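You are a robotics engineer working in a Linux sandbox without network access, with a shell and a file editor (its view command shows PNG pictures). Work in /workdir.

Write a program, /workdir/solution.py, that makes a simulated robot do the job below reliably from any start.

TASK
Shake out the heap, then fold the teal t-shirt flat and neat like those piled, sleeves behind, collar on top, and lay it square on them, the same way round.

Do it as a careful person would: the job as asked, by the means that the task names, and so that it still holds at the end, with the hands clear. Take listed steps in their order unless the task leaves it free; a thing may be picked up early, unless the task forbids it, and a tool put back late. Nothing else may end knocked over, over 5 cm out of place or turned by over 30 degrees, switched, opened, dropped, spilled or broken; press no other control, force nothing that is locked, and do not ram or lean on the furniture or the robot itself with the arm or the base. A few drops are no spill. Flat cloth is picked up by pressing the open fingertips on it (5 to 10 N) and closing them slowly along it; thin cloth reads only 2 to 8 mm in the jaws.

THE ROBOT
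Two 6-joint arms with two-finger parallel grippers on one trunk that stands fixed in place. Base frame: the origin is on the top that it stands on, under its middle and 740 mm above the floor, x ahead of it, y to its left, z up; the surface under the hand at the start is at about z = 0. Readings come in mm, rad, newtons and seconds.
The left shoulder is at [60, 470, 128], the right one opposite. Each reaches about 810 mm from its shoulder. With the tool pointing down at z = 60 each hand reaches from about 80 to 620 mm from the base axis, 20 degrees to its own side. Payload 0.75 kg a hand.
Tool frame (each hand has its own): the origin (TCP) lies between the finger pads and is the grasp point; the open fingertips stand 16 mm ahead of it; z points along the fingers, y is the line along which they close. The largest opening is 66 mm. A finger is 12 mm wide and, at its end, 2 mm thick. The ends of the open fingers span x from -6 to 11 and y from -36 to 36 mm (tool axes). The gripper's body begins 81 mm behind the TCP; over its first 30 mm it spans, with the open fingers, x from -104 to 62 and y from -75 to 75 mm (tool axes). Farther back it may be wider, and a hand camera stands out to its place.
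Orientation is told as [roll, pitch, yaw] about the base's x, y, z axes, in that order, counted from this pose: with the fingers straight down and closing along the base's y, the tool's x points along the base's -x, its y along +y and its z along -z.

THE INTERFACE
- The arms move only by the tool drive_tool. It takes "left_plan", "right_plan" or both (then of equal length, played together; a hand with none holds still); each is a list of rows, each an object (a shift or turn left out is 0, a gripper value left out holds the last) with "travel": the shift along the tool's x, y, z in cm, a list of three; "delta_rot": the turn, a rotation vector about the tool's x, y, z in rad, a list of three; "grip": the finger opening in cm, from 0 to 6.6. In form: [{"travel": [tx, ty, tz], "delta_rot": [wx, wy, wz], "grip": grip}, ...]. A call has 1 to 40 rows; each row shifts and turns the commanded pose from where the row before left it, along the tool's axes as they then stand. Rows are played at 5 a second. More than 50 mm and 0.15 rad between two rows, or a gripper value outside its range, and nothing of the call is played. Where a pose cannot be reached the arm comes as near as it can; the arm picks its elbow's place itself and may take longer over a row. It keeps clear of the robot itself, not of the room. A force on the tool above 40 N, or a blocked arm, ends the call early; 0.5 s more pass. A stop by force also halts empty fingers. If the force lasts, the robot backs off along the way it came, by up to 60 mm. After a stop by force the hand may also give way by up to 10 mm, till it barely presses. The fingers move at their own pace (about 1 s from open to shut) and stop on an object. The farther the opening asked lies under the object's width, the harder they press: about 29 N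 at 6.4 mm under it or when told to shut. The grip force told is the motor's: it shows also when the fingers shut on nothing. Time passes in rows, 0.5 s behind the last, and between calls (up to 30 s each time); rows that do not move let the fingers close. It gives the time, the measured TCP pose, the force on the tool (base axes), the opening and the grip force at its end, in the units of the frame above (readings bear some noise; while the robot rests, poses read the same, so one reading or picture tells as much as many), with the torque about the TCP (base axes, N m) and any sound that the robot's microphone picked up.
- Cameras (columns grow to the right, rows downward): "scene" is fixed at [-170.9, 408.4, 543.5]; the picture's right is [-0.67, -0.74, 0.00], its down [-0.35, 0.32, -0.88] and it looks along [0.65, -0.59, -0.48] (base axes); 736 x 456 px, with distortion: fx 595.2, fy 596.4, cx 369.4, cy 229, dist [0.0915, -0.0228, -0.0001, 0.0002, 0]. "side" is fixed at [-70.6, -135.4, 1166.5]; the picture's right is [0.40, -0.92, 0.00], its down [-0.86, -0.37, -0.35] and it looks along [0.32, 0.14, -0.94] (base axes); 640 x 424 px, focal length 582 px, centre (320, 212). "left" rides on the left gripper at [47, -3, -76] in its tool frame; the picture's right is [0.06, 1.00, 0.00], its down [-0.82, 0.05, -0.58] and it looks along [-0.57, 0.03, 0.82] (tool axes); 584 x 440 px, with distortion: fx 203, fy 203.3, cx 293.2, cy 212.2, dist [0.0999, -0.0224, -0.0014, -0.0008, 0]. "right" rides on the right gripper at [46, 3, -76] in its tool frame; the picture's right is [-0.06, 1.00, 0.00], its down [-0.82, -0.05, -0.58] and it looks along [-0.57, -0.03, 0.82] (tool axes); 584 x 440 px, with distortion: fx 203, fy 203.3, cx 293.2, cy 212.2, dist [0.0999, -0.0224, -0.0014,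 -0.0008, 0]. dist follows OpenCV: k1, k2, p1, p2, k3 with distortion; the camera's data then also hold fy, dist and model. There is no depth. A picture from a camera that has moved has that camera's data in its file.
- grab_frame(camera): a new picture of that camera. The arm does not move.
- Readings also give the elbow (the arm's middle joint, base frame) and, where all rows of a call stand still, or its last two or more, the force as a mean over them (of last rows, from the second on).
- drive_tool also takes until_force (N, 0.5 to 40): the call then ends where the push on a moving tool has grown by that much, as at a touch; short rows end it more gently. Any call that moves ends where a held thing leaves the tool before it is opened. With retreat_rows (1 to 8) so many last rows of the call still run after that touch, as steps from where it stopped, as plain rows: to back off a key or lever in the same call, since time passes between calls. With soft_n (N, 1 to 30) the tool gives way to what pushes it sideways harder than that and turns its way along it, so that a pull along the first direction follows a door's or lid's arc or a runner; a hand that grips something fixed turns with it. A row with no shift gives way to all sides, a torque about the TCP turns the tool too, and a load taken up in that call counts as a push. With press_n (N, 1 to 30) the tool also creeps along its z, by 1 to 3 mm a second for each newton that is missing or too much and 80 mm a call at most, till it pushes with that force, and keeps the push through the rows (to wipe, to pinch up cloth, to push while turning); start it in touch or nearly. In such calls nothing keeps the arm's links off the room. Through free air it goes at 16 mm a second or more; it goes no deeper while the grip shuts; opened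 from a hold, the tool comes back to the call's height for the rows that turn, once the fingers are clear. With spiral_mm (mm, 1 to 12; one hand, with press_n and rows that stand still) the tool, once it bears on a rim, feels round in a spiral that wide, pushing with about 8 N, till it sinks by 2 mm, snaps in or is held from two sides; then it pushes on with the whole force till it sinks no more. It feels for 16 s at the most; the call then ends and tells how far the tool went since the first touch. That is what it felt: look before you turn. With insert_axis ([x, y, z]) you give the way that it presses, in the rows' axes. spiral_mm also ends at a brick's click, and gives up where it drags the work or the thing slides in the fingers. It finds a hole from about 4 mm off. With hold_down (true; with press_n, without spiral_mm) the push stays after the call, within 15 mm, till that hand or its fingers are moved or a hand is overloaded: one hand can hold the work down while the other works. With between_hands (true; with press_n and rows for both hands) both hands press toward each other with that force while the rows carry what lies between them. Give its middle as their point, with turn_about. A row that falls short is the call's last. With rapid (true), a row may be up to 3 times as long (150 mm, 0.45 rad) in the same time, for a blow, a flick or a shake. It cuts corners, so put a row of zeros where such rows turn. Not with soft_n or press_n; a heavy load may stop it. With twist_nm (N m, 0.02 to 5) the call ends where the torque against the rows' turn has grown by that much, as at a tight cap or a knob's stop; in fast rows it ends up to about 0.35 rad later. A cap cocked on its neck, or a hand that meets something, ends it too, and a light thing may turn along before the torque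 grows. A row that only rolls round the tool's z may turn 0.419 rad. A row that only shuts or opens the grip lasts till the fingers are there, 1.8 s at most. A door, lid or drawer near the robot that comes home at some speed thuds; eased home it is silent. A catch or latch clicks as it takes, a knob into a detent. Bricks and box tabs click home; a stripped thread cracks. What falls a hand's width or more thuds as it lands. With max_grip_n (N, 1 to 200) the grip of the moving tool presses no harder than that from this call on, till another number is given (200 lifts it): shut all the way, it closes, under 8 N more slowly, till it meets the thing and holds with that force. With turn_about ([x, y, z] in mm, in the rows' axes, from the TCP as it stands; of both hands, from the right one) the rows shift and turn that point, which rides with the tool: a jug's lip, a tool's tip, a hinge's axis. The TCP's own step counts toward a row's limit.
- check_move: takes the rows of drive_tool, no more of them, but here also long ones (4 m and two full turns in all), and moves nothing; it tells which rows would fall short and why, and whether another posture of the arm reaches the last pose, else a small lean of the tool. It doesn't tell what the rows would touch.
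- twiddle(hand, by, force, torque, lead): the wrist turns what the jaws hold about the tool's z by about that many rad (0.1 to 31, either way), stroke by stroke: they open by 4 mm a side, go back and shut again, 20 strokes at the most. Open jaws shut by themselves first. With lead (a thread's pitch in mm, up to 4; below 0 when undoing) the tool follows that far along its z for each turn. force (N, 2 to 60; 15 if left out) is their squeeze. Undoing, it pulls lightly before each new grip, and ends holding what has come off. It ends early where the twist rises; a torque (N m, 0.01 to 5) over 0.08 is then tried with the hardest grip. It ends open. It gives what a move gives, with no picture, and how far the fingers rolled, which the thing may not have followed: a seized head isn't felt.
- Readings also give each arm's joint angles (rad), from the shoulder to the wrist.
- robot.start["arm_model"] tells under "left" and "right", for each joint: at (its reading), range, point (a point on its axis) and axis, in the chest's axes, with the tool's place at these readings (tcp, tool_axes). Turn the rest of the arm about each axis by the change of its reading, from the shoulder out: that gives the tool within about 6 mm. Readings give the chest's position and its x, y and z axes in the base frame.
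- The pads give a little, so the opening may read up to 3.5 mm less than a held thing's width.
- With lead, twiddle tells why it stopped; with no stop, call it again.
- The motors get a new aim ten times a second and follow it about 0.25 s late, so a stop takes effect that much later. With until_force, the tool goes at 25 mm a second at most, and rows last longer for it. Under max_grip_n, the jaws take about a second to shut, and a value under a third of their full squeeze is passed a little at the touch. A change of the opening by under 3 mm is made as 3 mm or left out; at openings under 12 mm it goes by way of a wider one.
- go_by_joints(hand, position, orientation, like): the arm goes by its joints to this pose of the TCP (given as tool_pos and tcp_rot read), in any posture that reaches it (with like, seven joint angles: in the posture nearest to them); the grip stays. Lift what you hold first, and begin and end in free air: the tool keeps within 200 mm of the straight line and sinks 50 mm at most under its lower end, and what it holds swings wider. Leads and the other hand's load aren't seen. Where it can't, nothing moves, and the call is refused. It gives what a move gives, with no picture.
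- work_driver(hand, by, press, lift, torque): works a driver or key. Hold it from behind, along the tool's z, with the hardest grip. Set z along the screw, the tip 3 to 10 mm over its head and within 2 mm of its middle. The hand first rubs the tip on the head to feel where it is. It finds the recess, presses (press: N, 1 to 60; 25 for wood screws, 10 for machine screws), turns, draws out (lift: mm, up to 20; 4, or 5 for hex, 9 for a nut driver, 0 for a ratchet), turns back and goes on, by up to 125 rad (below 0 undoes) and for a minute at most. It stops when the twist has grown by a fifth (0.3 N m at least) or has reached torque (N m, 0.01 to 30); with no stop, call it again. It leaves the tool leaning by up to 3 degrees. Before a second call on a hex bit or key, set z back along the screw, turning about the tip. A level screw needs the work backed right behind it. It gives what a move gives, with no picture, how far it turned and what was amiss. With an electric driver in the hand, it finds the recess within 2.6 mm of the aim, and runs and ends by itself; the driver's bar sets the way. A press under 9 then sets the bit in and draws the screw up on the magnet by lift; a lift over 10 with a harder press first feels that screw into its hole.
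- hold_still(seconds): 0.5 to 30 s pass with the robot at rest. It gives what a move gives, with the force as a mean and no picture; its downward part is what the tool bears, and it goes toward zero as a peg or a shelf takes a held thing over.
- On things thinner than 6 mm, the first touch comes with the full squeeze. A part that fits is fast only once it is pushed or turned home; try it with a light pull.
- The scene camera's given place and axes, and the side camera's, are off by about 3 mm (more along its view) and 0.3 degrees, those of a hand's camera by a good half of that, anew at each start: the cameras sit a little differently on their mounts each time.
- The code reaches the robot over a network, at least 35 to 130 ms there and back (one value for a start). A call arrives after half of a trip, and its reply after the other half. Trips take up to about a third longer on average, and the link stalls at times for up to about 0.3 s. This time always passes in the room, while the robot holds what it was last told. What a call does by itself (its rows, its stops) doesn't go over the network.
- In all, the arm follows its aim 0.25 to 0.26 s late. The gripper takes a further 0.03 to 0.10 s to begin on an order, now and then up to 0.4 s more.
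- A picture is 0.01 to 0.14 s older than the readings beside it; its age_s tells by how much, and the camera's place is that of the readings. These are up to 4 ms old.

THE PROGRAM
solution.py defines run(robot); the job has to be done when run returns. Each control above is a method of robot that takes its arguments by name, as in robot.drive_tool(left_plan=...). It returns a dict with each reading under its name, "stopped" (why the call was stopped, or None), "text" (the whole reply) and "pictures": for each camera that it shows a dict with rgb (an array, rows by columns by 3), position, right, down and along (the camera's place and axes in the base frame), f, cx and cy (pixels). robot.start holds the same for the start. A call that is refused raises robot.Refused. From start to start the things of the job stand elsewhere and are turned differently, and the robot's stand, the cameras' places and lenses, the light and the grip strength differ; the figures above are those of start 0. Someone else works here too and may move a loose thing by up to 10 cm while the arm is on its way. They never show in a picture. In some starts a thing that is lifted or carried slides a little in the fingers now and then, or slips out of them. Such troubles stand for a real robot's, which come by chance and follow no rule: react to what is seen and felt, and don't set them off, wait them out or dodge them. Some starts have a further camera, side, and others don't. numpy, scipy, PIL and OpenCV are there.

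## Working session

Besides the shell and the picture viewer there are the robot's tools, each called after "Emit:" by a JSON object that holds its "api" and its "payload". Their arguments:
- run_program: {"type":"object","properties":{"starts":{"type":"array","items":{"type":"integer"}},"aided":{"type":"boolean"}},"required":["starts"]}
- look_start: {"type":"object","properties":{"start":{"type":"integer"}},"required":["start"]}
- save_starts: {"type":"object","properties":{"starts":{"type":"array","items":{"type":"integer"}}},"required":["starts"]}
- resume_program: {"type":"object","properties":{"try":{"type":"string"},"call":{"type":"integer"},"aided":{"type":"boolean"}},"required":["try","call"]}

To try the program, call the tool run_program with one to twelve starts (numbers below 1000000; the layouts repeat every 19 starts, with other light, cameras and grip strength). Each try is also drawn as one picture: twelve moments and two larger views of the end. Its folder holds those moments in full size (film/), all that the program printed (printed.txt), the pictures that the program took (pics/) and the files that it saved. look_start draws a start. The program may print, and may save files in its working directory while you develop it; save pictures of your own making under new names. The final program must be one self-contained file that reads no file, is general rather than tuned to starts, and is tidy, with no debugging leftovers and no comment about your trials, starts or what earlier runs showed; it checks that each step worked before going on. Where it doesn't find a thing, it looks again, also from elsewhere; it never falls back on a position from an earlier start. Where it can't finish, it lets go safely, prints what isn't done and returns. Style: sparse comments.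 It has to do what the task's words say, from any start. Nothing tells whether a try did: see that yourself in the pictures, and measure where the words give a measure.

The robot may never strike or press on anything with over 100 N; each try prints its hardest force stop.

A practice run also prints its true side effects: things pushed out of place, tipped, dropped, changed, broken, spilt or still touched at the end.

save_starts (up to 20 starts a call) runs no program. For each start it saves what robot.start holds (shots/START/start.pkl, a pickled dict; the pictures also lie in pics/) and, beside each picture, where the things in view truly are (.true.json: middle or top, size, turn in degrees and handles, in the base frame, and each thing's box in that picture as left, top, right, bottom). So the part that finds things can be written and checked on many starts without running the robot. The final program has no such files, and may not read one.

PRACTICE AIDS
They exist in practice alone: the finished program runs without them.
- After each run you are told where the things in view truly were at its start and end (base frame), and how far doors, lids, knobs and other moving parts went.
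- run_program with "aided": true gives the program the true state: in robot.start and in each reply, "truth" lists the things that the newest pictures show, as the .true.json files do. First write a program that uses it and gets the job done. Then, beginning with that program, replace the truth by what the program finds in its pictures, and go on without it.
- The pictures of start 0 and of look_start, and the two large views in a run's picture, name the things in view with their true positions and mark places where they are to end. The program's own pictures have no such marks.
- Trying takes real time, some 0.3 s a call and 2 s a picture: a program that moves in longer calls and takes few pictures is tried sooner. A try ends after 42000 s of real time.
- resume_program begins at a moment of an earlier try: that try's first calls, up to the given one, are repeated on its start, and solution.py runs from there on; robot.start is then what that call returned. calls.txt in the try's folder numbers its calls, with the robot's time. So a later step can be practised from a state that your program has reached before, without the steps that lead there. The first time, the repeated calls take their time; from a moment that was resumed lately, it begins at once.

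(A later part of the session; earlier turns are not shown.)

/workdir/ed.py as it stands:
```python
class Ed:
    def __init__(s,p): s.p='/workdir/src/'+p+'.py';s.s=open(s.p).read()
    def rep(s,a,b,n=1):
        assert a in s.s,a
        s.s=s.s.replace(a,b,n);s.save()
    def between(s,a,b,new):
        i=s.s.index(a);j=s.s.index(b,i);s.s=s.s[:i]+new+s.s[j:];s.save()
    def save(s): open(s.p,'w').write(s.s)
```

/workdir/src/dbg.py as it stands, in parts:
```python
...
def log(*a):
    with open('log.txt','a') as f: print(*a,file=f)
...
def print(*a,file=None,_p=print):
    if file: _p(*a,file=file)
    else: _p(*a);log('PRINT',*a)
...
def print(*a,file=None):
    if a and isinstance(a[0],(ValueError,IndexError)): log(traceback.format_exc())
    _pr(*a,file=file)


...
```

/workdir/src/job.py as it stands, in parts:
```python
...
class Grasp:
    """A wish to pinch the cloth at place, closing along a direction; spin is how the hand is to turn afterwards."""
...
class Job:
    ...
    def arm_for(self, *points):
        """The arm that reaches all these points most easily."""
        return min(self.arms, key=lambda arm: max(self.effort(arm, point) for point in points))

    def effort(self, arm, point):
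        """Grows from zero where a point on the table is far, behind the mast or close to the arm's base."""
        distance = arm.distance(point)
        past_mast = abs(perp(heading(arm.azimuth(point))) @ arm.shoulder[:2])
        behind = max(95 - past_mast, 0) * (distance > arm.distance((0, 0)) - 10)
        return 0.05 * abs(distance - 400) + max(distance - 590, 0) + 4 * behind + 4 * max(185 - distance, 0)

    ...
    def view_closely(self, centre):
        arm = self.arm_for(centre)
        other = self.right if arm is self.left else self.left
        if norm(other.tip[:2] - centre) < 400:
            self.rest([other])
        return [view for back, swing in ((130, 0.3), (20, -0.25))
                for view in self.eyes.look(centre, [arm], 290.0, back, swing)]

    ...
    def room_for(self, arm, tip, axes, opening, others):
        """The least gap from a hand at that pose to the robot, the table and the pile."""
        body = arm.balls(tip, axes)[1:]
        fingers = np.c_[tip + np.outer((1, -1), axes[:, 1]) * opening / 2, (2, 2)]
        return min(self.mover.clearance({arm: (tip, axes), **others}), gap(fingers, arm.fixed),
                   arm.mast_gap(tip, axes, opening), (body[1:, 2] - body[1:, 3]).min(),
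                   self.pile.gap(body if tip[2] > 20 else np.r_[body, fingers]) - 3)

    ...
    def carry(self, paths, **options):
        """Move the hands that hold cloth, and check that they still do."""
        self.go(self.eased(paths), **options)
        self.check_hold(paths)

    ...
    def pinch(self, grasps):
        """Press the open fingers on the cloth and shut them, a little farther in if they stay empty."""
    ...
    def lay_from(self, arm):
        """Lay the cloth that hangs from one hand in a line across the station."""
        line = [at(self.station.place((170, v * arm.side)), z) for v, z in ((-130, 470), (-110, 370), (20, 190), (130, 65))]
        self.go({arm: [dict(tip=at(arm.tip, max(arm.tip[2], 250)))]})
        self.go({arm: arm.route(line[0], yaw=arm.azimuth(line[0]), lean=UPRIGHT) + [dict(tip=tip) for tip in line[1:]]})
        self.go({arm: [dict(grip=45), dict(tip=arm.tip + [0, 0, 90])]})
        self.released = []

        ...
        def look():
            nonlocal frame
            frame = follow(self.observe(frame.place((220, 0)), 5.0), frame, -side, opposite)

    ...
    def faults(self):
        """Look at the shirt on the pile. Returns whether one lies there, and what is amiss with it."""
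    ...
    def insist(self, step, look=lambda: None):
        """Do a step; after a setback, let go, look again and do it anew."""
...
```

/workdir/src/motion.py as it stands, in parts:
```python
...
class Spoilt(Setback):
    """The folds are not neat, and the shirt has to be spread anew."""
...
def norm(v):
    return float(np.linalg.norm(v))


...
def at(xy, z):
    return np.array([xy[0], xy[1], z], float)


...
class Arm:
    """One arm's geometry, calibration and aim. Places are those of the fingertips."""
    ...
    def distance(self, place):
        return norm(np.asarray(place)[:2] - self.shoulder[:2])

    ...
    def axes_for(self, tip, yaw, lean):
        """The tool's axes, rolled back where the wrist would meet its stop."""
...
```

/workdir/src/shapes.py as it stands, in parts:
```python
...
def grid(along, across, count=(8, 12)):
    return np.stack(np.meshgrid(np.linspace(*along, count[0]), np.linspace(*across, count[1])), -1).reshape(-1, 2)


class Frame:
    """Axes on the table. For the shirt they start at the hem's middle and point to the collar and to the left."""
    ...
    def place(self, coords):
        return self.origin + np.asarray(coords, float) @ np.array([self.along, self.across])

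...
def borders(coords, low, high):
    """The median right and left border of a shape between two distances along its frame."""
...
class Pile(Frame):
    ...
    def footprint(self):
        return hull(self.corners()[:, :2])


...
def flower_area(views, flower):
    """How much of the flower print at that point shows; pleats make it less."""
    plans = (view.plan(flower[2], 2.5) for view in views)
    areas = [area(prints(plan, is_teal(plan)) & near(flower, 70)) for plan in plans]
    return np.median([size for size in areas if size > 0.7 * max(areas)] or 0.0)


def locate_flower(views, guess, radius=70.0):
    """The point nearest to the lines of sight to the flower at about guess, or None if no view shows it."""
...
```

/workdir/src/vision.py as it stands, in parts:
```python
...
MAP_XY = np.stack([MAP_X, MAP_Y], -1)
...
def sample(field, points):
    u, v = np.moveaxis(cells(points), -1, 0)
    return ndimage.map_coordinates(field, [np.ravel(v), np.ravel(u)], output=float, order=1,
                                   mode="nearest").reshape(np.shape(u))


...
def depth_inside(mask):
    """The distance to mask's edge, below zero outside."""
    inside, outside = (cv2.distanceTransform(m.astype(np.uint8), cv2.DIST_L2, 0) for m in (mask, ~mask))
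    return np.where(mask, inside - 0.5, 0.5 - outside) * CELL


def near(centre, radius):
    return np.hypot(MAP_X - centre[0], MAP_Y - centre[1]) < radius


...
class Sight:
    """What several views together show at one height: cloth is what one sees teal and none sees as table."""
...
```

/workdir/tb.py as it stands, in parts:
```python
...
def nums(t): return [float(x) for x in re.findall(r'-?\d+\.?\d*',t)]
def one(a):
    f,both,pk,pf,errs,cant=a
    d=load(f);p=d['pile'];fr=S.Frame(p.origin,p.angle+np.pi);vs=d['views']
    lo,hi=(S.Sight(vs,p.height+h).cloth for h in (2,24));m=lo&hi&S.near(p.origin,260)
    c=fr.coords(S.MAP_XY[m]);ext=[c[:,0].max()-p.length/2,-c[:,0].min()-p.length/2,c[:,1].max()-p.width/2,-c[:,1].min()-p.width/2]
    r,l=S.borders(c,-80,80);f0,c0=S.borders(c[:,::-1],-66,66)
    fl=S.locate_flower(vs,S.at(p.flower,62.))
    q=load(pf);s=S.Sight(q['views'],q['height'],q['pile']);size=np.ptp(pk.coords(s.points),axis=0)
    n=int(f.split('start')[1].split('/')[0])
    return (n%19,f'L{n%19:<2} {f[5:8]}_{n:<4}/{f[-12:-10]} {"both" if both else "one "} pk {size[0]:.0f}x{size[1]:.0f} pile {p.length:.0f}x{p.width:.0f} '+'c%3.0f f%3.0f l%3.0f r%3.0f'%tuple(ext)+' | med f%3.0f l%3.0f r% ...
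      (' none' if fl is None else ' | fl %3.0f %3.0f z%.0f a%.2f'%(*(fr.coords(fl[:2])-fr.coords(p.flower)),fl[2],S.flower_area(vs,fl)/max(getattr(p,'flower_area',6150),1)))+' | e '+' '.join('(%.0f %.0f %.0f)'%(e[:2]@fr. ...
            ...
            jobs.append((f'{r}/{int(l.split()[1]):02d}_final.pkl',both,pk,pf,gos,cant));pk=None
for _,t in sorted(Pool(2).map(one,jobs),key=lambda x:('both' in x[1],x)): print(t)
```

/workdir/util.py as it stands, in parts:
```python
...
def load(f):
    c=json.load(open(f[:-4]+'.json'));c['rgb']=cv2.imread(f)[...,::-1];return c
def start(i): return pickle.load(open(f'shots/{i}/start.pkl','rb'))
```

```bash
cd /workdir; sed -i 's/def one(a):/def one(i):\n    a=jobs[i]/; s/map(one,jobs)/map(one,range(len(jobs)))/' tb.py; time python tb.py '04[0-4]_*' '039_*'
```

```text
L0  039_95  /21 one  pk 220x185 pile 226x192 c  1 f  7 l -4 r -4 | med f  2 l -8 r-11 | fl   9   4 z66 a0.85 | e (1 4 6)
L0  039_95  /40 one  pk 222x188 pile 226x191 c 18 f  1 l  2 r  1 | med f -5 l -1 r -3 | fl  22  -2 z64 a0.92 | e (2 2 4)
L0  043_114 /16 one  pk 218x204 pile 224x194 c 11 f 15 l  4 r 18 | med f -2 l  2 r  8 | fl  16   5 z62 a0.82 | e (2 5 0)
L0  043_114 /35 one  pk 223x192 pile 223x193 c 12 f 18 l  4 r 13 | med f  5 l -5 r  8 | fl  10  -0 z62 a0.96 | e (3 2 3)
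L0  044_133 /16 one  pk 214x193 pile 222x189 c -1 f  1 l  7 r  4 | med f -3 l  0 r -4 | fl   6   8 z64 a0.82 | e (5 2 -0)
L4  039_99  /19 one  pk 231x200 pile 225x193 c-22 f 24 l  8 r  3 | med f 20 l -9 r -5 | fl  -8  -5 z72 a0.94 | e (-16 7 3)
L4  039_99  /40 one  pk 225x188 pile 225x193 c-16 f 19 l  2 r  5 | med f 17 l -6 r-10 | fl  -2   1 z69 a0.82 | e (4 2 2)
L4  043_118 /21 one  pk 218x182 pile 223x187 c  5 f -5 l  8 r -3 | med f -7 l  1 r-13 | fl  26   8 z71 a0.94 | e (4 1 3)
L4  044_137 /19 one  pk 228x188 pile 224x187 c  4 f  7 l  0 r -0 | med f  2 l-10 r -1 | fl  22  -7 z71 a0.86 | e (1 2 2)
L7  039_102 /17 one  pk 223x194 pile 223x188 c  2 f  3 l -5 r -0 | med f  1 l -7 r -4 | fl   9  -5 z70 a0.95 | e (3 0 7)
L7  043_121 /18 one  pk 222x179 pile 223x188 c 12 f -2 l  6 r -2 | med f-10 l  3 r -5 | fl  20  14 z66 a0.88 | e (4 -1 -0)
L7  044_140 /19 one  pk 214x199 pile 222x187 c  3 f 23 l  5 r 13 | med f  9 l  3 r  3 | fl   8   9 z66 a0.87 | e (5 1 -3)
L7  044_140 /41 one  pk 218x184 pile 223x187 c  5 f -1 l -4 r -5 | med f -6 l -7 r -7 | fl  16  -2 z69 a0.83 | e (4 -2 -0)
L9  043_123 /20 one  pk 221x170 pile 222x184 c -2 f 11 l  2 r -0 | med f  2 l -1 r-13 | fl  16   9 z69 a0.92 | e (2 5 4)
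L10 039_105 /21 one  pk 220x184 pile 223x190 c 12 f -1 l  0 r  8 | med f -5 l -1 r  3 | fl  29  -3 z71 a0.98 | e (3 1 3)
L10 043_124 /17 one  pk 218x192 pile 220x190 c 11 f  4 l -0 r -5 | med f -1 l -2 r-10 | fl  17  16 z69 a0.90 | e (7 1 -4)
L11 039_106 /16 one  pk 217x176 pile 223x187 c  1 f 11 l -2 r  0 | med f  3 l -7 r -6 | fl   9   4 z71 a0.94 | e (7 4 1)
L14 044_109 /34 one  pk 219x183 pile 223x189 c-10 f 15 l  1 r-12 | med f 13 l -3 r-16 | fl  -6  12 z75 a0.82 | e (5 4 0)
L15 039_110 /19 one  pk 225x183 pile 228x194 c-20 f 27 l -4 r -8 | med f 20 l -5 r-11 | fl  -7  -6 z71 a0.96 | e (0 -1 1)
L15 039_110 /38 one  pk 228x184 pile 227x194 c-18 f 25 l  2 r -1 | med f 16 l-10 r -8 | fl  -4  -4 z69 a0.97 | e (9 1 0)
L15 043_129 /19 one  pk 221x177 pile 226x188 c  7 f -7 l  8 r -8 | med f -8 l  4 r-11 | fl  29   1 z69 a0.95 | e (-1 3 -2)
L15 044_91  /22 one  pk 222x180 pile 227x187 c 14 f  4 l  4 r -4 | med f  2 l -1 r-10 | fl  20   7 z72 a0.91 | e (-0 3 3)
L1  039_115 /17 both pk 221x182 pile 225x188 c  4 f 10 l  7 r 12 | med f  4 l  2 r  3 | fl  -0   6 z66 a0.83 | e (-0 4 3) (10 0 9)
L1  039_115 /38 both pk 217x204 pile 223x188 c -2 f 14 l 10 r 14 | med f  9 l -5 r  6 | fl -10 -16 z65 a0.86 | e (1 5 4) (10 0 8)
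L1  044_153 /19 both pk 231x191 pile 226x187 c 24 f  2 l  5 r 13 | med f -1 l -6 r  5 | fl  21  -7 z69 a0.92 | e (0 0 1) (10 2 11) CANT NS
L1  044_153 /36 both pk 235x184 pile 224x188 c 22 f  1 l  5 r 17 | med f -3 l -5 r 12 | fl  20 -21 z66 a0.96 | e (3 5 1) (15 -0 8) NS
L1  044_153 /55 both pk 237x191 pile 224x187 c 24 f  3 l  5 r 21 | med f -9 l -9 r 14 | fl  27 -24 z63 a0.90 | e (-0 1 -1) (14 -1 5) NS
L2  039_97  /16 both pk 224x208 pile 222x186 c  9 f 11 l  6 r  4 | med f  6 l  2 r -0 | fl  10  -8 z66 a0.91 | e (2 3 8) (14 3 11)
L3  039_98  /23 both pk 205x191 pile 226x190 c  4 f 16 l  0 r 16 | med f  0 l -4 r 10 | fl   4 -14 z64 a0.86 | e (3 4 7) (10 2 5)
L3  044_136 /18 both pk 219x180 pile 222x187 c  5 f  2 l  1 r 10 | med f -1 l -7 r  2 | fl   4  -1 z65 a0.99 | e (2 6 1) (13 3 1)
L3  044_155 /18 both pk 216x195 pile 223x190 c  1 f -0 l  3 r 14 | med f -5 l -4 r 10 | fl  -4  -6 z66 a0.82 | e (0 4 2) (14 3 2)
L3  044_155 /40 both pk 223x181 pile 222x190 c  8 f -7 l -5 r 10 | med f-10 l -7 r  2 | fl   9  -6 z72 a0.92 | e (3 1 0) (16 3 5)
L5  039_100 /17 both pk 212x181 pile 223x187 c -6 f 16 l -0 r  1 | med f 10 l-11 r -5 | fl  -8  -4 z74 a0.88 | e (8 4 3) (11 -8 8) NS
L5  043_119 /15 both pk 209x189 pile 220x185 c  7 f -4 l 13 r  5 | med f -7 l  2 r  2 | fl  10  -2 z71 a0.87 | e (9 -1 -2) (18 -9 4) NS
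L5  044_138 /35 both pk 218x191 pile 223x189 c  7 f  6 l  1 r 10 | med f  1 l-14 r  4 | fl  19 -13 z71 a0.98 | e (6 2 1) (16 -12 11) NS
L6  043_120 /15 both pk 217x184 pile 223x184 c  6 f  6 l 13 r -0 | med f  1 l  9 r-11 | fl   9  12 z75 a0.93 | e (2 4 -2) (13 3 -1)
L8  044_103 /15 both pk 219x195 pile 223x187 c  9 f  7 l 18 r -1 | med f  5 l  8 r -7 | fl   9  -3 z69 a0.85 | e (3 8 2) (13 -11 6) CANT
L12 044_107 /19 both pk 208x192 pile 222x191 c 14 f -3 l -1 r -3 | med f -6 l -4 r -4 | fl  19   5 z71 a0.94 | e (5 4 -1) (24 -3 9)
L13 043_127 /21 both pk 226x195 pile 222x191 c 11 f -1 l  6 r  4 | med f -5 l -1 r -0 | fl  23 -12 z76 a0.88 | e (3 3 -1) (15 -2 1) NS
L16 039_111 /19 both pk 226x201 pile 224x191 c  2 f 11 l  2 r 14 | med f  9 l  0 r  1 | fl   4  -1 z71 a0.91 | e (3 2 3) (10 3 6) NS
L18 039_113 /17 both pk 218x195 pile 220x189 c  1 f -0 l  6 r -1 | med f -1 l  1 r-10 | fl   4   8 z70 a0.98 | e (3 3 2) (9 2 3)
real	1m31.105s
user	2m51.322s
sys	0m7.579s
```

```bash
cd /workdir; grep -E "^(> (fold_|carry_over|tuck|spread|lay_flat|take_off|turn_over)|< (crease|fold_side|shirt_frame|observe)|PRINT|  SETBACK)" runs/044_start109/log.txt | cut -c1-150; cat cx.py | head -30
```

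```text
< observe Sight(30176,white 816)
> spread call 39 [None]
< observe Sight(96540,white 8144)
> lay_flat call 61 [{left:G([394.7 108.6],-141,sp 0.0), right:G([ 364.2 -189.4],129,sp 0.0)}]
< observe Sight(140600,white 0)
< shirt_frame Frame([ 83.9 -26.5],-0.7)
> fold_sides call 79 [Frame([ 83.9 -26.5],-0.7)]
> fold_side call 79 [Frame([ 83.9 -26.5],-0.7), 1]
> fold_sleeve call 79 [Frame([ 83.9 -26.5],-0.7), 1]
> carry_over call 79 [Frame([ 83.9 -26.5],-0.7), 1, [312.  201.5], [315.   7.]]
< crease_excess 26.75
< crease_excess 14.75
< crease_excess -1.25
< observe Sight(103668,white 0)
> fold_hem call 103 [Frame([ 84.  -23.7],-1.2), 1]
> tuck call 103 [Frame([ 84.  -23.7],-1.2), 1]
> tuck call 103 [Frame([ 84.  -23.7],-1.2), 1]
< fold_side Frame([ 84.  -23.7],-1.2)
> fold_side call 103 [Frame([ 84.2 -14.1],-5.5), -1]
> fold_sleeve call 103 [Frame([ 84.2 -14.1],-5.5), -1]
> carry_over call 103 [Frame([ 84.2 -14.1],-5.5), -1, [312.  199.2], [315.    9.3]]
< crease_excess 4.75
< crease_excess 2.75
< observe Sight(77236,white 0)
> fold_hem call 123 [Frame([85.2 -3.1],-5.6), -1]
> carry_over call 123 [Frame([85.2 -3.1],-5.6), -1, [ 20.5 108.9], [14.  58.9]]
< observe Sight(74492,white 0)
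> tuck call 135 [Frame([ 84.3 -12.5],-3.8), -1]
> tuck call 135 [Frame([ 84.3 -12.5],-3.8), -1]
< fold_side Frame([ 84.3 -12.5],-3.8)
< fold_sides Frame([ 84.3 -12.5],-3.8)
> fold_half call 135 [Frame([ 84.3 -12.5],-3.8), 216.17]
  SETBACK strip_frame the sides are not folded evenly
PRINT the sides are not folded evenly
< observe Sight(74832,white 0)
> spread call 140 [None]
< observe Sight(89200,white 0)
> spread call 166 [Frame([ 193.4 -230.3],102.5)]
  SETBACK pinch a hand has no cloth
PRINT a hand has no cloth
< observe Sight(98428,white 0)
> spread call 190 [Frame([ 228.2 -195.6],106.6)]
  SETBACK pinch a hand has no cloth
PRINT a hand has no cloth
< observe Sight(101412,white 0)
> spread call 220 [Frame([ 238.4 -183.1],108.4)]
  SETBACK pinch a hand has no cloth
PRINT a hand has no cloth
< observe Sight(102232,white 0)
> spread call 248 [None]
< observe Sight(95132,white 6664)
> spread call 272 [Frame([ 125.5 -240.8],71.1)]
< observe Sight(88036,white 1900)
> lay_flat call 295 [{left:G([357.8  83.8],-143,sp 0.0), right:G([ 315.4 -209.9],127,sp 0.0)}]
< observe Sight(141656,white 0)
< shirt_frame Frame([ 75.5 -23.1],-1.7)
> fold_sides call 316 [Frame([ 75.5 -23.1],-1.7)]
> fold_side call 316 [Frame([ 75.5 -23.1],-1.7), 1]
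> fold_sleeve call 316 [Frame([ 75.5 -23.1],-1.7), 1]
> carry_over call 316 [Frame([ 75.5 -23.1],-1.7), 1, [312.  221.5], [315.  -12.9]]
< crease_excess 13.75
< crease_excess 2.75
< observe Sight(107160,white 0)
> fold_hem call 337 [Frame([ 75.5 -24.1],-1.8), 1]
> carry_over call 337 [Frame([ 75.5 -24.1],-1.8), 1, [ 61.9 125. ], [14.  63.5]]
< observe Sight(106284,white 0)
> tuck call 351 [Frame([ 75.6 -19.1],-3.2), 1]
> tuck call 351 [Frame([ 75.6 -19.1],-3.2), 1]
< fold_side Frame([ 75.6 -19.1],-3.2)
> fold_side call 351 [Frame([ 75.6 -19.1],-3.2), -1]
> fold_sleeve call 351 [Frame([ 75.6 -19.1],-3.2), -1]
> carry_over call 351 [Frame([ 75.6 -19.1],-3.2), -1, [312.  205.8], [315.    2.7]]
< crease_excess 12.75
< crease_excess 4.75
< crease_excess 6.75
< crease_excess 2.75
< observe Sight(70620,white 0)
> fold_hem call 381 [Frame([ 75.6 -19.7],-3.0), -1]
> tuck call 381 [Frame([ 75.6 -19.7],-3.0), -1]
> tuck call 381 [Frame([ 75.6 -19.7],-3.0), -1]
< fold_side Frame([ 75.6 -19.7],-3.0)
< fold_sides Frame([ 75.6 -19.7],-3.0)
> fold_half call 381 [Frame([ 75.6 -19.7],-3.0), 216.17]
< observe Sight(36896,white 0)
PRINT The shirt on the pile is not neat: its front is pleated
import glob,re,sys
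for r in sorted(f for a in sys.argv[1:] for f in glob.glob('runs/'+a)):
    out=[];cur=None
    for l in open(r+'/log.txt'):
        if l.startswith('> fold_sleeve'): cur=[];out.append(cur)
        if l.startswith('< carry_over') and cur==[]: cur.append(l.split()[2][0])
        if l.startswith('< crease_excess'): cur.append(round(float(l.split()[2])))
    print(r[5:],'L',int(r.split('start')[1])%19,*out)
```

```bash
cd /workdir; python dv.py 5 1.15 300 044_start109/05 044_start109/06 044_start109/07 044_start109/08 044_start109/09 044_start109/21 044_start109/22 044_start109/23 044_start109/24 044_start109/25
```

```text
(no output)
```

View /workdir/v/a.png

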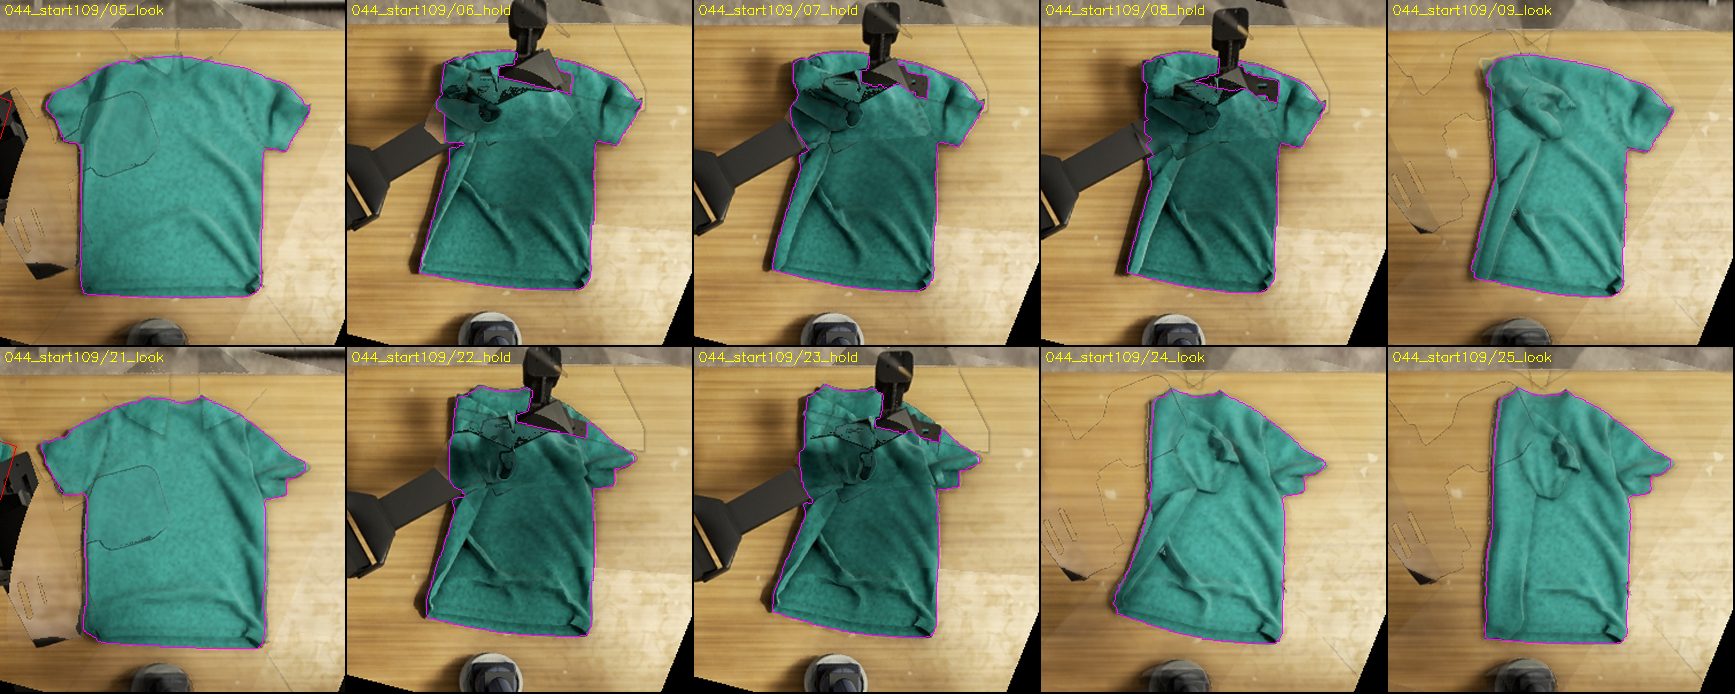

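```bash
cd /workdir; for r in 044_start109 044_start140; do awk '/^> pinch/{buf=""} {buf=buf "\n" $0} /SETBACK pinch a hand has no cloth/{print buf}' runs/$r/log.txt | grep -v " reg " | cut -c1-190; done | head -90
```

```text
> pinch call 166 [{left:G([115.3 176.1],-94,sp -1.5), right:G([300.  162.4],-94,sp -1.5)}]
< plan_grasps [{left:{yaw:-0.07, lean:[ 0.3 -0. ], grip:45.00}, right:{yaw:3.07, lean:[-0.3  0. ], grip:45.00}}, 56.48]
  go 167 t249 real 2997  | l [115. 176. 135.] e [-3.  4. -2.] F [0. 1. 5.] o 45.0 | r [300. 162. 135.] e [ -3.  -4. -12.] F [-1. -4.  2.] o 44.5
  go 171 t251 real 3008  | l [115. 176.  40.] e [-3.  4.  0.] F [ 0. -0.  5.] o 45.0 | r [300. 162.  40.] e [-3. -4. -7.] F [2. 4. 4.] o 44.5
  go 172 t253 real 3041  | l [115. 176.   4.] e [-1. -2.  1.] F [-2. -0. 11.] o 44.9 | r [300. 162.   5.] e [ 0.  6. 12.] F [ -8. -17.  13.] o 43.9
  go 173 t255 real 3092  | l [115. 176.   4.] e [-1. -2.  1.] F [-1. -1. 10.] o 2.7 | r [300. 162.  -6.] e [ 3.  6. 11.] F [ -9. -18.  12.] o 0.0
  go 174 t256 real 3114  | r [300. 162.  60.] e [ -0.  -1. -29.] F [12. 24. -2.] o 45.4
  go 175 t257 real 3128  | r [297. 155.  40.] e [ -1.   1. -11.] F [4. 9. 4.] o 45.4
  go 176 t258 real 3150  | r [297. 155.   4.] e [-0.  3. 12.] F [-1. -1. 11.] o 45.1
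  go 177 t260 real 3200  | r [297. 155.  -6.] e [ 3.  3. 12.] F [-0. -2. 10.] o 0.0
  go 178 t261 real 3225  | r [297. 155.  60.] e [ -1.  -3. -29.] F [ 1.  2. -7.] o 44.9
  go 179 t262 real 3247  | r [292. 142.  40.] e [ -1.  -1. -11.] F [ -8. -18.  -2.] o 44.9
  go 180 t263 real 3276  | r [292. 142.   3.] e [ 0.  1. 11.] F [ -8. -19.   7.] o 44.7
  go 181 t264 real 3306  | r [292. 142.  -3.] e [ 1.  4. 18.] F [ -5. -12.   9.] o 44.5
  go 182 t264 real 3328  | r [292. 142.  -9.] e [ 2.  5. 24.] F [ 6. 11. 16.] o 44.5
  go 183 t266 real 3389  | r [292. 142. -17.] e [ 4.  5. 24.] F [-1. -3. 14.] o 0.0
  SETBACK pinch a hand has no cloth

> pinch call 190 [{left:G([109.9 151.2],-80,sp -1.8), right:G([313.5 187.6],-80,sp -1.8)}]
< plan_grasps [{left:{yaw:0.18, lean:[0.3 0.1], grip:45.00}, right:{yaw:0.78, lean:[-0.3 -0.1], grip:45.00}}, 61.39]
  go 191 t283 real 3537  | l [110. 151. 135.] e [ 1.  4. -1.] F [-0.  1.  4.] o 44.7 | r [313. 188. 135.] e [-1. -7.  6.] F [-2. -4.  2.] o 45.0
  go 195 t285 real 3545  | l [110. 151.  40.] e [-0.  2. -2.] F [ 0. -0.  4.] o 44.7 | r [313. 188.  40.] e [-3. -7.  5.] F [2. 4. 5.] o 45.0
  go 196 t287 real 3585  | l [110. 151.   4.] e [-0. -2.  3.] F [ 0.  0. 13.] o 44.2 | r [313. 188.   4.] e [ 0.  3. 13.] F [-3. -8.  8.] o 44.7
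  go 197 t288 real 3618  | r [313. 188.   1.] e [ 1.  4. 17.] F [ -8. -19.   8.] o 44.5
  go 198 t288 real 3647  | r [313. 188.  -3.] e [ 1.  5. 20.] F [ 5. 10. 13.] o 44.5
  go 199 t290 real 3721  | l [110. 151.   4.] e [-1. -4.  2.] F [ 1.  4. 10.] o 4.6 | r [313. 188. -10.] e [10.  2. 20.] F [ -7. -17.  12.] o 0.0
  go 200 t291 real 3753  | r [313. 188.  60.] e [ -0.  -1. -19.] F [12. 26. -3.] o 45.4
  go 201 t292 real 3779  | r [311. 180.  40.] e [-3. -0. -7.] F [ 0.  3. -1.] o 45.4
  go 202 t294 real 3819  | r [311. 180.   4.] e [ 1.  3. 13.] F [-10. -20.   7.] o 45.1
  go 203 t294 real 3845  | r [311. 180.  -2.] e [ 2.  5. 19.] F [-3. -5. 11.] o 45.0
  go 204 t295 real 3871  | r [311. 180.  -6.] e [ 3.  6. 22.] F [ -7. -14.  13.] o 44.9
  go 205 t297 real 3937  | r [311. 180. -13.] e [15.  2. 22.] F [ 5.  5. 11.] o 0.0
  go 206 t298 real 3970  | r [311. 180.  60.] e [  1.  -1. -23.] F [ 1.  1. -7.] o 45.3
  go 207 t299 real 3995  | r [308. 166.  40.] e [ 2.  1. -6.] F [ 0.  2. -2.] o 45.3
  go 208 t300 real 4037  | r [308. 166.   3.] e [ 3.  1. 13.] F [1. 1. 8.] o 45.1
  go 209 t301 real 4065  | r [308. 166.  -3.] e [ 3.  3. 19.] F [ -7. -17.   9.] o 45.0
  go 210 t302 real 4090  | r [308. 166.  -9.] e [ 4.  4. 25.] F [-3. -6. 12.] o 45.0
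  go 211 t303 real 4116  | r [308. 166. -12.] e [ 4.  6. 28.] F [ 5. 11. 15.] o 44.9
  go 212 t305 real 4181  | r [308. 166. -19.] e [14.  2. 28.] F [ -6. -18.  14.] o 0.0
  SETBACK pinch a hand has no cloth

> pinch call 220 [{left:G([109.6 158.4],-76,sp -1.8), right:G([319.1 212.2],-76,sp -1.8)}]
< plan_grasps [{left:{yaw:0.25, lean:[0.3 0.1], grip:45.00}, right:{yaw:0.85, lean:[-0.3 -0.1], grip:45.00}}, 59.24]
  go 221 t322 real 4321  | l [110. 158. 135.] e [ 2.  6. -1.] F [0. 0. 4.] o 44.5 | r [319. 212. 135.] e [ -0.  -6. -12.] F [2. 5. 4.] o 45.0
  go 225 t324 real 4330  | l [110. 158.  40.] e [-1.  5.  0.] F [-1. -0.  5.] o 44.5 | r [319. 212.  40.] e [ -2.  -7. -11.] F [-1. -3.  3.] o 45.0
  go 226 t325 real 4361  | l [110. 158.   4.] e [ 1. -1.  3.] F [-1.  2. 14.] o 44.1 | r [319. 212.   5.] e [ 3.  5. 14.] F [ -8. -20.   9.] o 44.7
  go 227 t328 real 4419  | l [110. 158.   4.] e [ 1. -3.  3.] F [-1. -4. 13.] o 3.6 | r [319. 212.  -2.] e [11.  3. 13.] F [ 2.  3. 11.] o 0.0
  go 228 t328 real 4449  | r [319. 212.  60.] e [ -4.  -0. -33.] F [ 3.  7. -6.] o 44.9
  go 229 t329 real 4469  | r [319. 204.  40.] e [ -3.   1. -16.] F [ -6. -12.  -2.] o 44.9
  go 230 t330 real 4501  | r [319. 204.   4.] e [-0.  3. 13.] F [-10. -22.   6.] o 44.5
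  go 231 t331 real 4522  | r [319. 204.  -2.] e [ 1.  5. 19.] F [ -8. -18.   9.] o 44.5
  go 232 t332 real 4543  | r [319. 204.  -8.] e [ 1.  7. 25.] F [ 1.  2. 11.] o 44.5
  go 233 t334 real 4590  | r [319. 204. -15.] e [15.  2. 25.] F [ -5. -16.  10.] o 0.0
  go 234 t335 real 4613  | r [319. 204.  60.] e [ -1.  -2. -21.] F [ 1.  1. -7.] o 45.4
  go 235 t336 real 4629  | r [317. 190.  40.] e [ 0.  0. -7.] F [ 4. 11. -2.] o 45.4
  go 236 t337 real 4654  | r [317. 190.   4.] e [ 1.  1. 13.] F [-10. -20.   5.] o 45.1
  go 237 t338 real 4670  | r [317. 190.  -2.] e [ 2.  3. 19.] F [-0.  1.  8.] o 45.1
  go 238 t339 real 4686  | r [317. 190.  -8.] e [ 3.  5. 25.] F [ 4. 11. 11.] o 45.0
  go 239 t339 real 4703  | r [317. 190. -12.] e [ 3.  6. 28.] F [-4. -6. 13.] o 45.0
  go 240 t340 real 4722  | r [317. 190. -15.] e [ 4.  7. 32.] F [ 4. 11. 15.] o 44.9
  go 241 t342 real 4777  | r [317. 190. -22.] e [17.  1. 32.] F [-0. -4. 14.] o 0.0
  SETBACK pinch a hand has no cloth

> pinch call 266 [{left:G([ 89.8 180.1],-91,sp -1.7), right:G([296.1 177.1],-91,sp -1.7)}]
< plan_grasps [{left:{yaw:-0.01, lean:[ 0.3 -0. ], grip:45.00}, right:{yaw:3.13, lean:[-0.3  0. ], grip:45.00}}, 61.04]
  go 267 t399 real 5801  | l [ 90. 180. 135.] e [ 0. -3. -3.] F [ 0. -0.  5.] o 45.1 | r [296. 177. 135.] e [  3.  -4. -13.] F [ -9. -22.  -3.] o 44.8
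  go 271 t401 real 5806  | l [ 90. 180.  40.] e [-1. -5. -2.] F [-1. -2.  5.] o 45.1 | r [296. 177.  40.] e [  1.  -4. -11.] F [-10. -23.  -0.] o 44.8
  go 272 t402 real 5829  | l [ 90. 180.   5.] e [-2.  2. -1.] F [-0. -3.  6.] o 45.1 | r [296. 177.   6.] e [5. 5. 8.] F [ -9. -20.   7.] o 44.4
  go 273 t403 real 5849  | l [ 90. 180.   3.] e [-2.  2.  0.] F [-0. -1.  8.] o 44.8 | r [296. 177.   2.] e [ 5.  7. 12.] F [ 6. 13. 13.] o 44.0
  go 274 t404 real 5865  | l [ 90. 180.   2.] e [-1.  2.  1.] F [-1. -0.  9.] o 44.8
  go 275 t405 real 5882  | r [296. 177.  -2.] e [ 5.  7. 16.] F [ 2.  5. 13.] o 44.4
  go 276 t407 real 5929  | l [ 90. 180.   2.] e [-2.  0.  1.] F [ 0. -3.  7.] o 1.9 | r [296. 177. -13.] e [ 6.  7. 15.] F [ -6. -18.  12.] o 0.0
  go 277 t408 real 5965  | r [296. 177.  60.] e [ -0.   1. -26.] F [13. 30. -1.] o 44.8
  go 278 t409 real 5986  | r [292. 170.  40.] e [-1.  2. -9.] F [-1. -1.  0.] o 44.8
  go 279 t410 real 6021  | r [292. 170.   5.] e [1. 4. 8.] F [ 4. 10.  9.] o 44.4
  go 280 t411 real 6041  | r [292. 170.  -1.] e [ 1.  5. 14.] F [ -8. -20.   9.] o 44.4
  go 281 t412 real 6059  | r [292. 170.  -5.] e [ 1.  6. 18.] F [-1. -3. 12.] o 44.4
  go 282 t414 real 6116  | r [292. 170. -16.] e [ 4.  6. 18.] F [ 4. 10. 14.] o 0.0
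  go 283 t415 real 6147  | r [292. 170.  60.] e [  1.  -1. -30.] F [ 0.  1. -6.] o 44.8
  go 284 t415 real 6167  | r [286. 158.  40.] e [ -0.   0. -18.] F [ 6. 15. -2.] o 44.8
  go 285 t417 real 6204  | r [286. 158.   4.] e [ 1. -0.  9.] F [-11. -24.  -0.] o 44.8
  go 286 t418 real 6222  | r [286. 158.  -2.] e [ 3.  1. 14.] F [ 5. 11. 10.] o 44.8
  go 287 t418 real 6244  | r [286. 158.  -8.] e [ 3.  3. 20.] F [-1. -5.  6.] o 44.4
  go 288 t419 real 6268  | r [286. 158. -14.] e [ 3.  3. 26.] F [-1. -3. 11.] o 44.8
  go 289 t420 real 6290  | r [286. 158. -20.] e [ 4.  4. 32.] F [ 8. 15. 15.] o 44.4
  go 290 t422 real 6350  | r [286. 158. -30.] e [ 5.  5. 32.] F [ 3.  5. 15.] o 0.0
  SETBACK pinch a hand has no cloth

> pinch call 297 [{left:G([ 89.5 185.2],-82,sp -1.9), right:G([293.8 215.3],-82,sp -1.9)}]
```

```bash
cd /workdir; python rs.py 0.9 6 044_start109 044_start140
```

```text
(no output)
```

View /workdir/v/a.png

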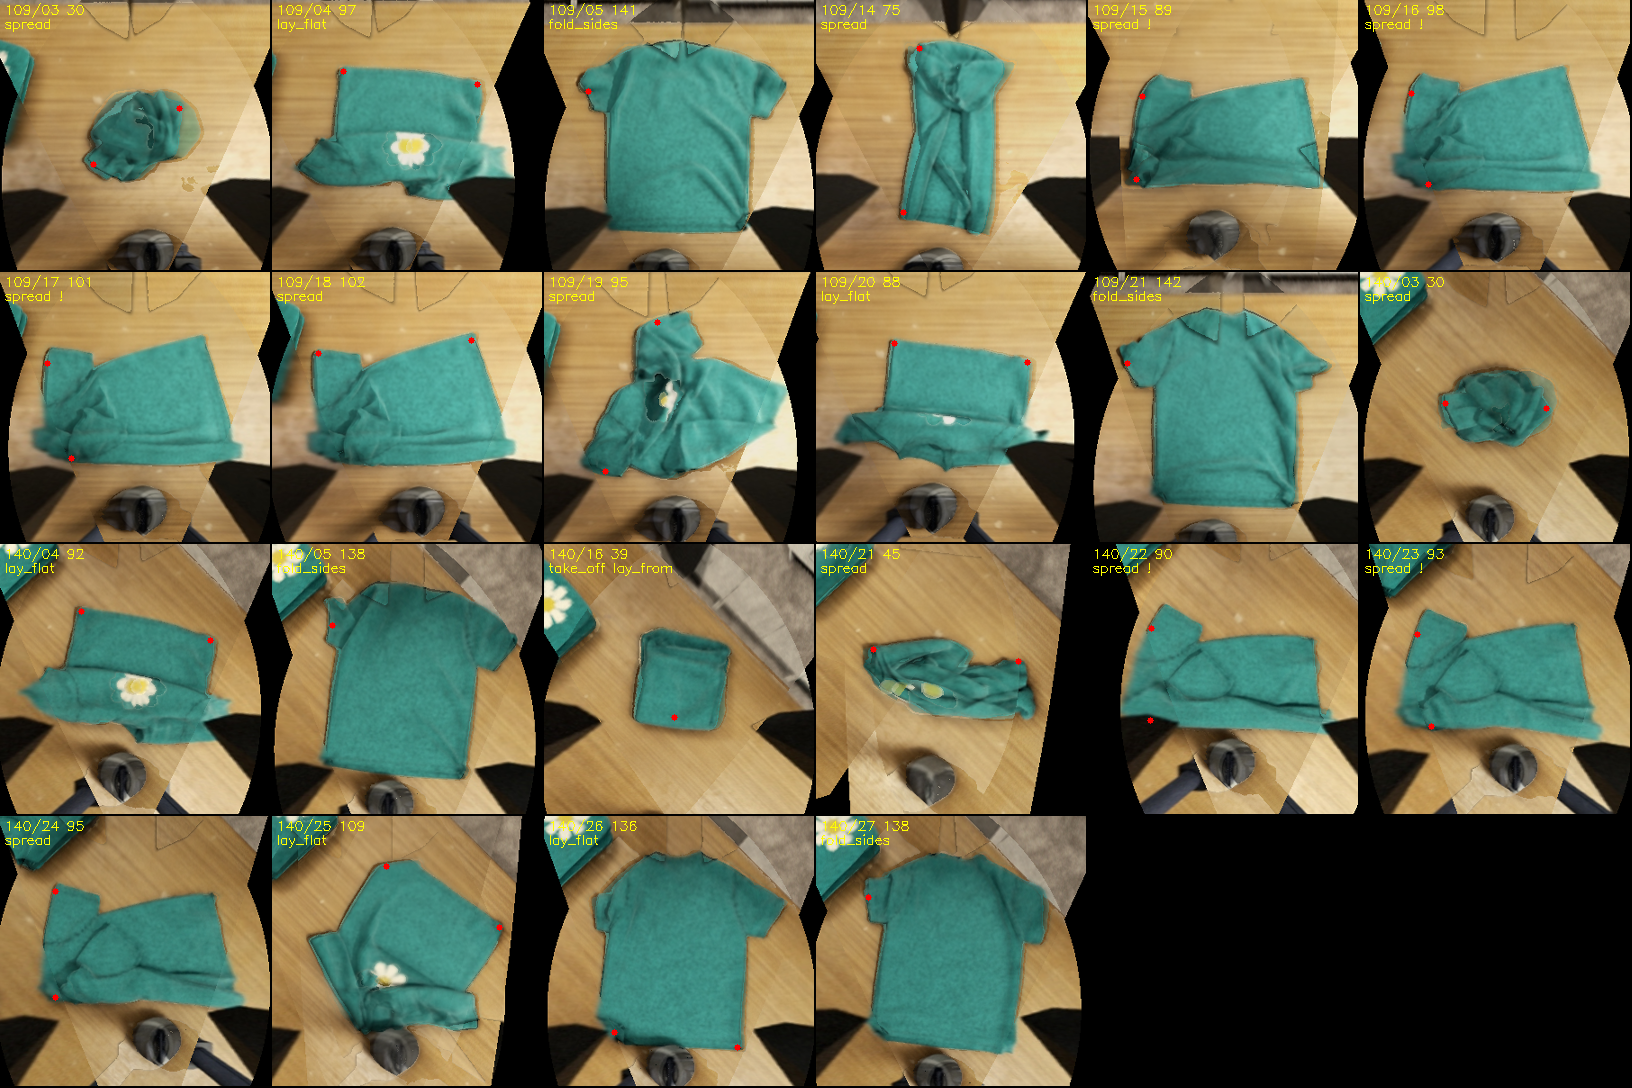

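```bash
cd /workdir; cat > ck2.py <<'E'
import re,glob,pickle,sys,numpy as np,solution as S
s0=pickle.load(open('shots/0/start.pkl','rb'))
rows=[]
for d in sorted(glob.glob('runs/04[0-9]_*')+glob.glob('runs/039_*')):
    try: L=open(d+'/log.txt').read().split('\n')
    except Exception: continue
    arms={n:S.Arm(n,s0) for n in('left','right')}
    ctx=''
    for i,l in enumerate(L):
        if l.startswith('> ') and l.split()[1] in('fold_half','stack','spread','lay_flat','turn_over','carry_over','take_off','make_room','pull_out'): ctx=l.split()[1]
        if l.startswith('> pinch') and L[i+1].startswith('< plan_grasps [{'):
            j=i+2
            while j<len(L) and not L[j].startswith(('> ','< ')): j+=1
            for n,a in arms.items():
                m=re.search(n+r':G\(\[\s*(\S+)\s+(\S+?)\s*\],(-?\d+)',l);p=re.search(n+r':\{yaw:(\S+), lean:\[\s*(\S+)\s+(\S+?)\s*\]',L[i+1])
                if not(m and p): continue
                tip=np.array([float(m[1]),float(m[2]),3.]);yaw=float(p[1]);lean=np.array([float(p[2]),float(p[3])])
                ax=a.axes_for(tip,yaw,lean)
                os_=[float(x[1]) for k in L[i:j] if k.startswith('  go') for x in [re.search(r'\| '+n[0]+r' \[[^|]* o ([\d.]+)',k)] if x]
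                o=[x for x in os_ if x<20]
                if o: rows.append((ctx,abs(ax[2,1]),abs(ax[2,0]),a.distance(tip),o[0],min(o[:4]),d[5:]))
R=np.array([r[1:6] for r in rows])
for lo,hi in((0,.05),(.05,.1),(.1,.15),(.15,.2),(.2,.3),(.3,.4),(.4,1)):
    k=(R[:,0]>=lo)&(R[:,0]<hi);print('slope',lo,hi,k.sum(),'empty',(R[k,3]<.7).sum(),'later lost',((R[k,3]>=.7)&(R[k,4]<.7)).sum(),'median o',np.median(R[k,3]) if k.any() else 0)
for lo,hi in((0,400),(400,550),(550,600),(600,650),(650,700),(700,900)):
    k=(R[:,2]>=lo)&(R[:,2]<hi)&(R[:,0]<.15);print('dist',lo,hi,k.sum(),'empty',(R[k,3]<.7).sum())
for r in rows:
    if r[4]<.7 or r[1]>.15: print(r[0],*np.round(r[1:6],2),r[6])
E
python ck2.py
```

```text
slope 0 0.05 999 empty 9 later lost 2 median o 2.9
slope 0.05 0.1 31 empty 0 later lost 0 median o 2.9
slope 0.1 0.15 6 empty 0 later lost 1 median o 2.0
slope 0.15 0.2 3 empty 0 later lost 0 median o 1.9
slope 0.2 0.3 5 empty 0 later lost 0 median o 2.0
slope 0.3 0.4 8 empty 3 later lost 0 median o 1.6
slope 0.4 1 10 empty 6 later lost 0 median o 0.0
dist 0 400 519 empty 5
dist 400 550 398 empty 2
dist 550 600 81 empty 0
dist 600 650 18 empty 2
dist 650 700 17 empty 0
dist 700 900 3 empty 0
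spread 0.02 0.29 396.19 0.0 0.0 039_start110
carry_over 0.04 0.28 643.17 0.0 0.0 039_start97
lay_flat 0.38 0.04 638.93 1.9 1.9 039_start98
spread 0.22 0.3 661.99 2.9 2.9 039_start98
spread 0.0 0.3 605.81 0.0 0.0 039_start98
spread 0.5 0.43 727.98 0.0 0.0 039_start98
lay_flat 0.32 0.03 633.63 3.4 3.1 039_start98
spread 0.02 0.29 250.56 0.0 0.0 039_start99
spread 0.04 0.31 271.48 0.0 0.0 039_start99
lay_flat 0.35 0.11 647.83 2.6 2.4 042_start22
lay_flat 0.24 0.3 596.4 2.0 1.7 042_start51
lay_flat 0.23 0.31 594.71 1.6 1.5 042_start70
lay_flat 0.33 0.46 707.11 1.3 1.3 042_start79
spread 0.31 0.69 749.66 0.0 0.0 043_start114
spread 0.15 0.03 614.51 1.8 1.7 043_start114
lay_flat 0.31 0.05 631.79 2.2 2.2 043_start117
spread 0.51 0.62 760.52 0.0 0.0 043_start117
spread 0.02 0.31 416.27 0.0 0.0 043_start117
spread 0.02 0.31 372.89 0.0 0.0 043_start124
lay_flat 0.29 0.25 610.58 1.8 1.8 043_start127
spread 0.43 0.43 711.81 2.0 1.8 043_start128
spread 0.47 0.71 770.6 1.6 1.6 043_start134
spread 0.42 0.39 703.99 1.6 1.6 043_start134
spread 0.01 0.31 509.11 0.6 0.6 044_start103
spread 0.46 0.04 676.41 0.0 0.0 044_start109
spread 0.33 0.46 704.77 0.0 0.0 044_start109
spread 0.32 0.59 729.75 0.0 0.0 044_start109
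spread 0.2 0.27 648.96 2.2 2.2 044_start138
turn_over 0.0 0.0 348.97 0.0 0.0 044_start138
spread 0.51 0.01 688.83 0.0 0.0 044_start140
spread 0.41 0.51 724.08 0.0 0.0 044_start140
spread 0.5 0.56 747.1 0.0 0.0 044_start140
carry_over 0.16 0.03 615.24 1.9 1.9 044_start153
spread 0.27 0.21 645.08 3.1 3.1 044_start155
spread 0.46 0.04 675.28 1.8 1.8 044_start162
```

```bash
cd /workdir; python - <<'E'
from ed import Ed
j=Ed('job')
j.rep('''                    room = self.room_for(arm, tip, axes, grasp.opening, poses)
                    cost = (25 * abs(swerve) + 30 * abs(tilt) + 6 * abs(offset) + 100 * abs(axes[2, 1])
''','''                    room, slope = self.room_for(arm, tip, axes, grasp.opening, poses), abs(axes[2, 1])
                    cost = (25 * abs(swerve) + 30 * abs(tilt) + 6 * abs(offset) + 100 * slope + 300 * max(slope - 0.25, 0)
''')
j.rep("-arm.side * 0.3 * line, spin=spin)","-arm.side * 0.3 * line, spin=spin, leeway=1.3)")
j.rep("out = coords[(coords[:, 1] > self.pile.width / 2 + 16) & (coords[:, 0] < 90)]","out = coords[(coords[:, 1] > self.pile.width / 2 + 10) & (coords[:, 0] < 90)]")
j.rep('''        self.twist, self.released = {}, []
''','''        self.twist, self.released = {}, []
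        self.surplus, self.drift = 0.0, np.zeros(2)
''')
j.rep('''            raise Spoilt("the folded shirt is not square or not of the pile's size")
''','''            raise Spoilt("the folded shirt is not square or not of the pile's size")
        self.surplus = max(size[0] - self.pile.length + 2, 0)
''')
j.rep('''        """Where the packet is to lie: square on the pile, but clear of the arms' bases."""''','''        """Where the packet's fold is to lie for it to be square on the pile, but clear of the arms' bases."""''')
j.rep("return Frame(self.pile.place((self.pile.length / 2, 0)) + shift, self.pile.angle)","return Frame(self.pile.place(((self.pile.length + self.surplus) / 2, 0) - self.drift) + shift, self.pile.angle)")
j.between("    def faults(self):","    # The whole job",'''    def faults(self):
        """Look at the shirt on the pile. Returns what is amiss with it, or None if it does not lie there."""
        pile = self.pile
        views = self.view_closely(pile.origin) + self.eyes.look(pile.origin, [self.arm_for(pile.origin)], 250.0, 40.0, 0.3)
        self.sight = Sight(views, pile.height + 2)
        flower = locate_flower(views, at(pile.flower, pile.height + 28))
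        if flower is None:
            return ["its front does not show"]
        coords = pile.coords(MAP_XY[self.sight.cloth & Sight(views, pile.height + 24).cloth & near(pile.origin, 260)])
        overhang = (abs(coords) - (pile.length / 2, pile.width / 2)).max()
        showing = flower_area(views, flower) / pile.flower_area
        if flower[2] < pile.height + 10:
            return None if overhang < 22 and showing > 0.83 else ["it is only partly on the pile"]
        extremes = np.r_[coords[:, 1].min(), coords[:, 1].max(), coords[:, 0].max()]
        sides = np.r_[borders(coords, -80, 80), borders(coords[:, ::-1], -66, 66)[1]]
        shift = pile.coords(flower[:2]) - pile.coords(pile.flower)
        if overhang < 40:
            middle = np.array([coords[:, 0].min() + sides[2] + 4, sides[0] + sides[1]]) / 2
            self.drift = np.clip(self.drift + 0.6 * middle, -12, 12)
        checks = {"it hangs over the pile's edge": overhang > 22,
                  "something sticks out": abs(extremes - sides).max() > 14.5,
                  "it lies off the pile's middle": (abs(shift + (11, 0)) > (27, 20)).any(),
                  "its front is pleated": showing < 0.83}
        return [fault for fault, found in checks.items() if found]

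    def take_off(self):
        """Lift the shirt off the pile, by what hangs over or else near a shoulder, and lay it on the table."""
        points = self.sight.points[::20]
        spots = points[(sample(self.sight.depth, points) > 20) & (sample(depth_inside(self.pile.footprint()), points) < -35)]
        if not len(spots):
            spots = self.pile.place(grid((45 - self.pile.length / 2, self.pile.length / 2 - 45), (-45, 45), (2, 2)))

        def cost(option):
            arm, spot = option
            tried = sum(norm(spot - place) < 40 for place in self.released)
            return self.effort(arm, spot) + 0.2 * self.pile.coords(spot)[0] + 300 * tried

        arm, spot = min(((arm, spot) for arm in self.arms for spot in spots), key=cost)
        self.released.append(spot)
        self.pinch({arm: Grasp(spot, self.pile.along, opening=60.0, leeway=1.5, force=11.0)})
        self.carry({arm: [dict(tip=at(spot, 380))]})
        self.lay_from(arm)

''')
j.rep('''        there, faults = self.insist(self.faults)
        if not there:''','''        faults = self.insist(self.faults)
        if faults is None:''')
E
grep -n "released" src/job.py
```

```text
25:        self.twist, self.released = {}, []
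385:        return any(norm(point - place) < 110 for place in self.released)
425:        self.released = [arm.tip[:2] for arm in self.arms]
446:        self.released = []
518:        self.released = [arm.tip[:2] for arm in self.arms]
845:            tried = sum(norm(spot - place) < 40 for place in self.released)
849:        self.released.append(spot)
895:        self.lays, self.spreads, self.unrollings, self.released = 0, 0, 0, []
927:        lie = frame or (fit_shirt(self.sight, self.released) if self.released else None)
```

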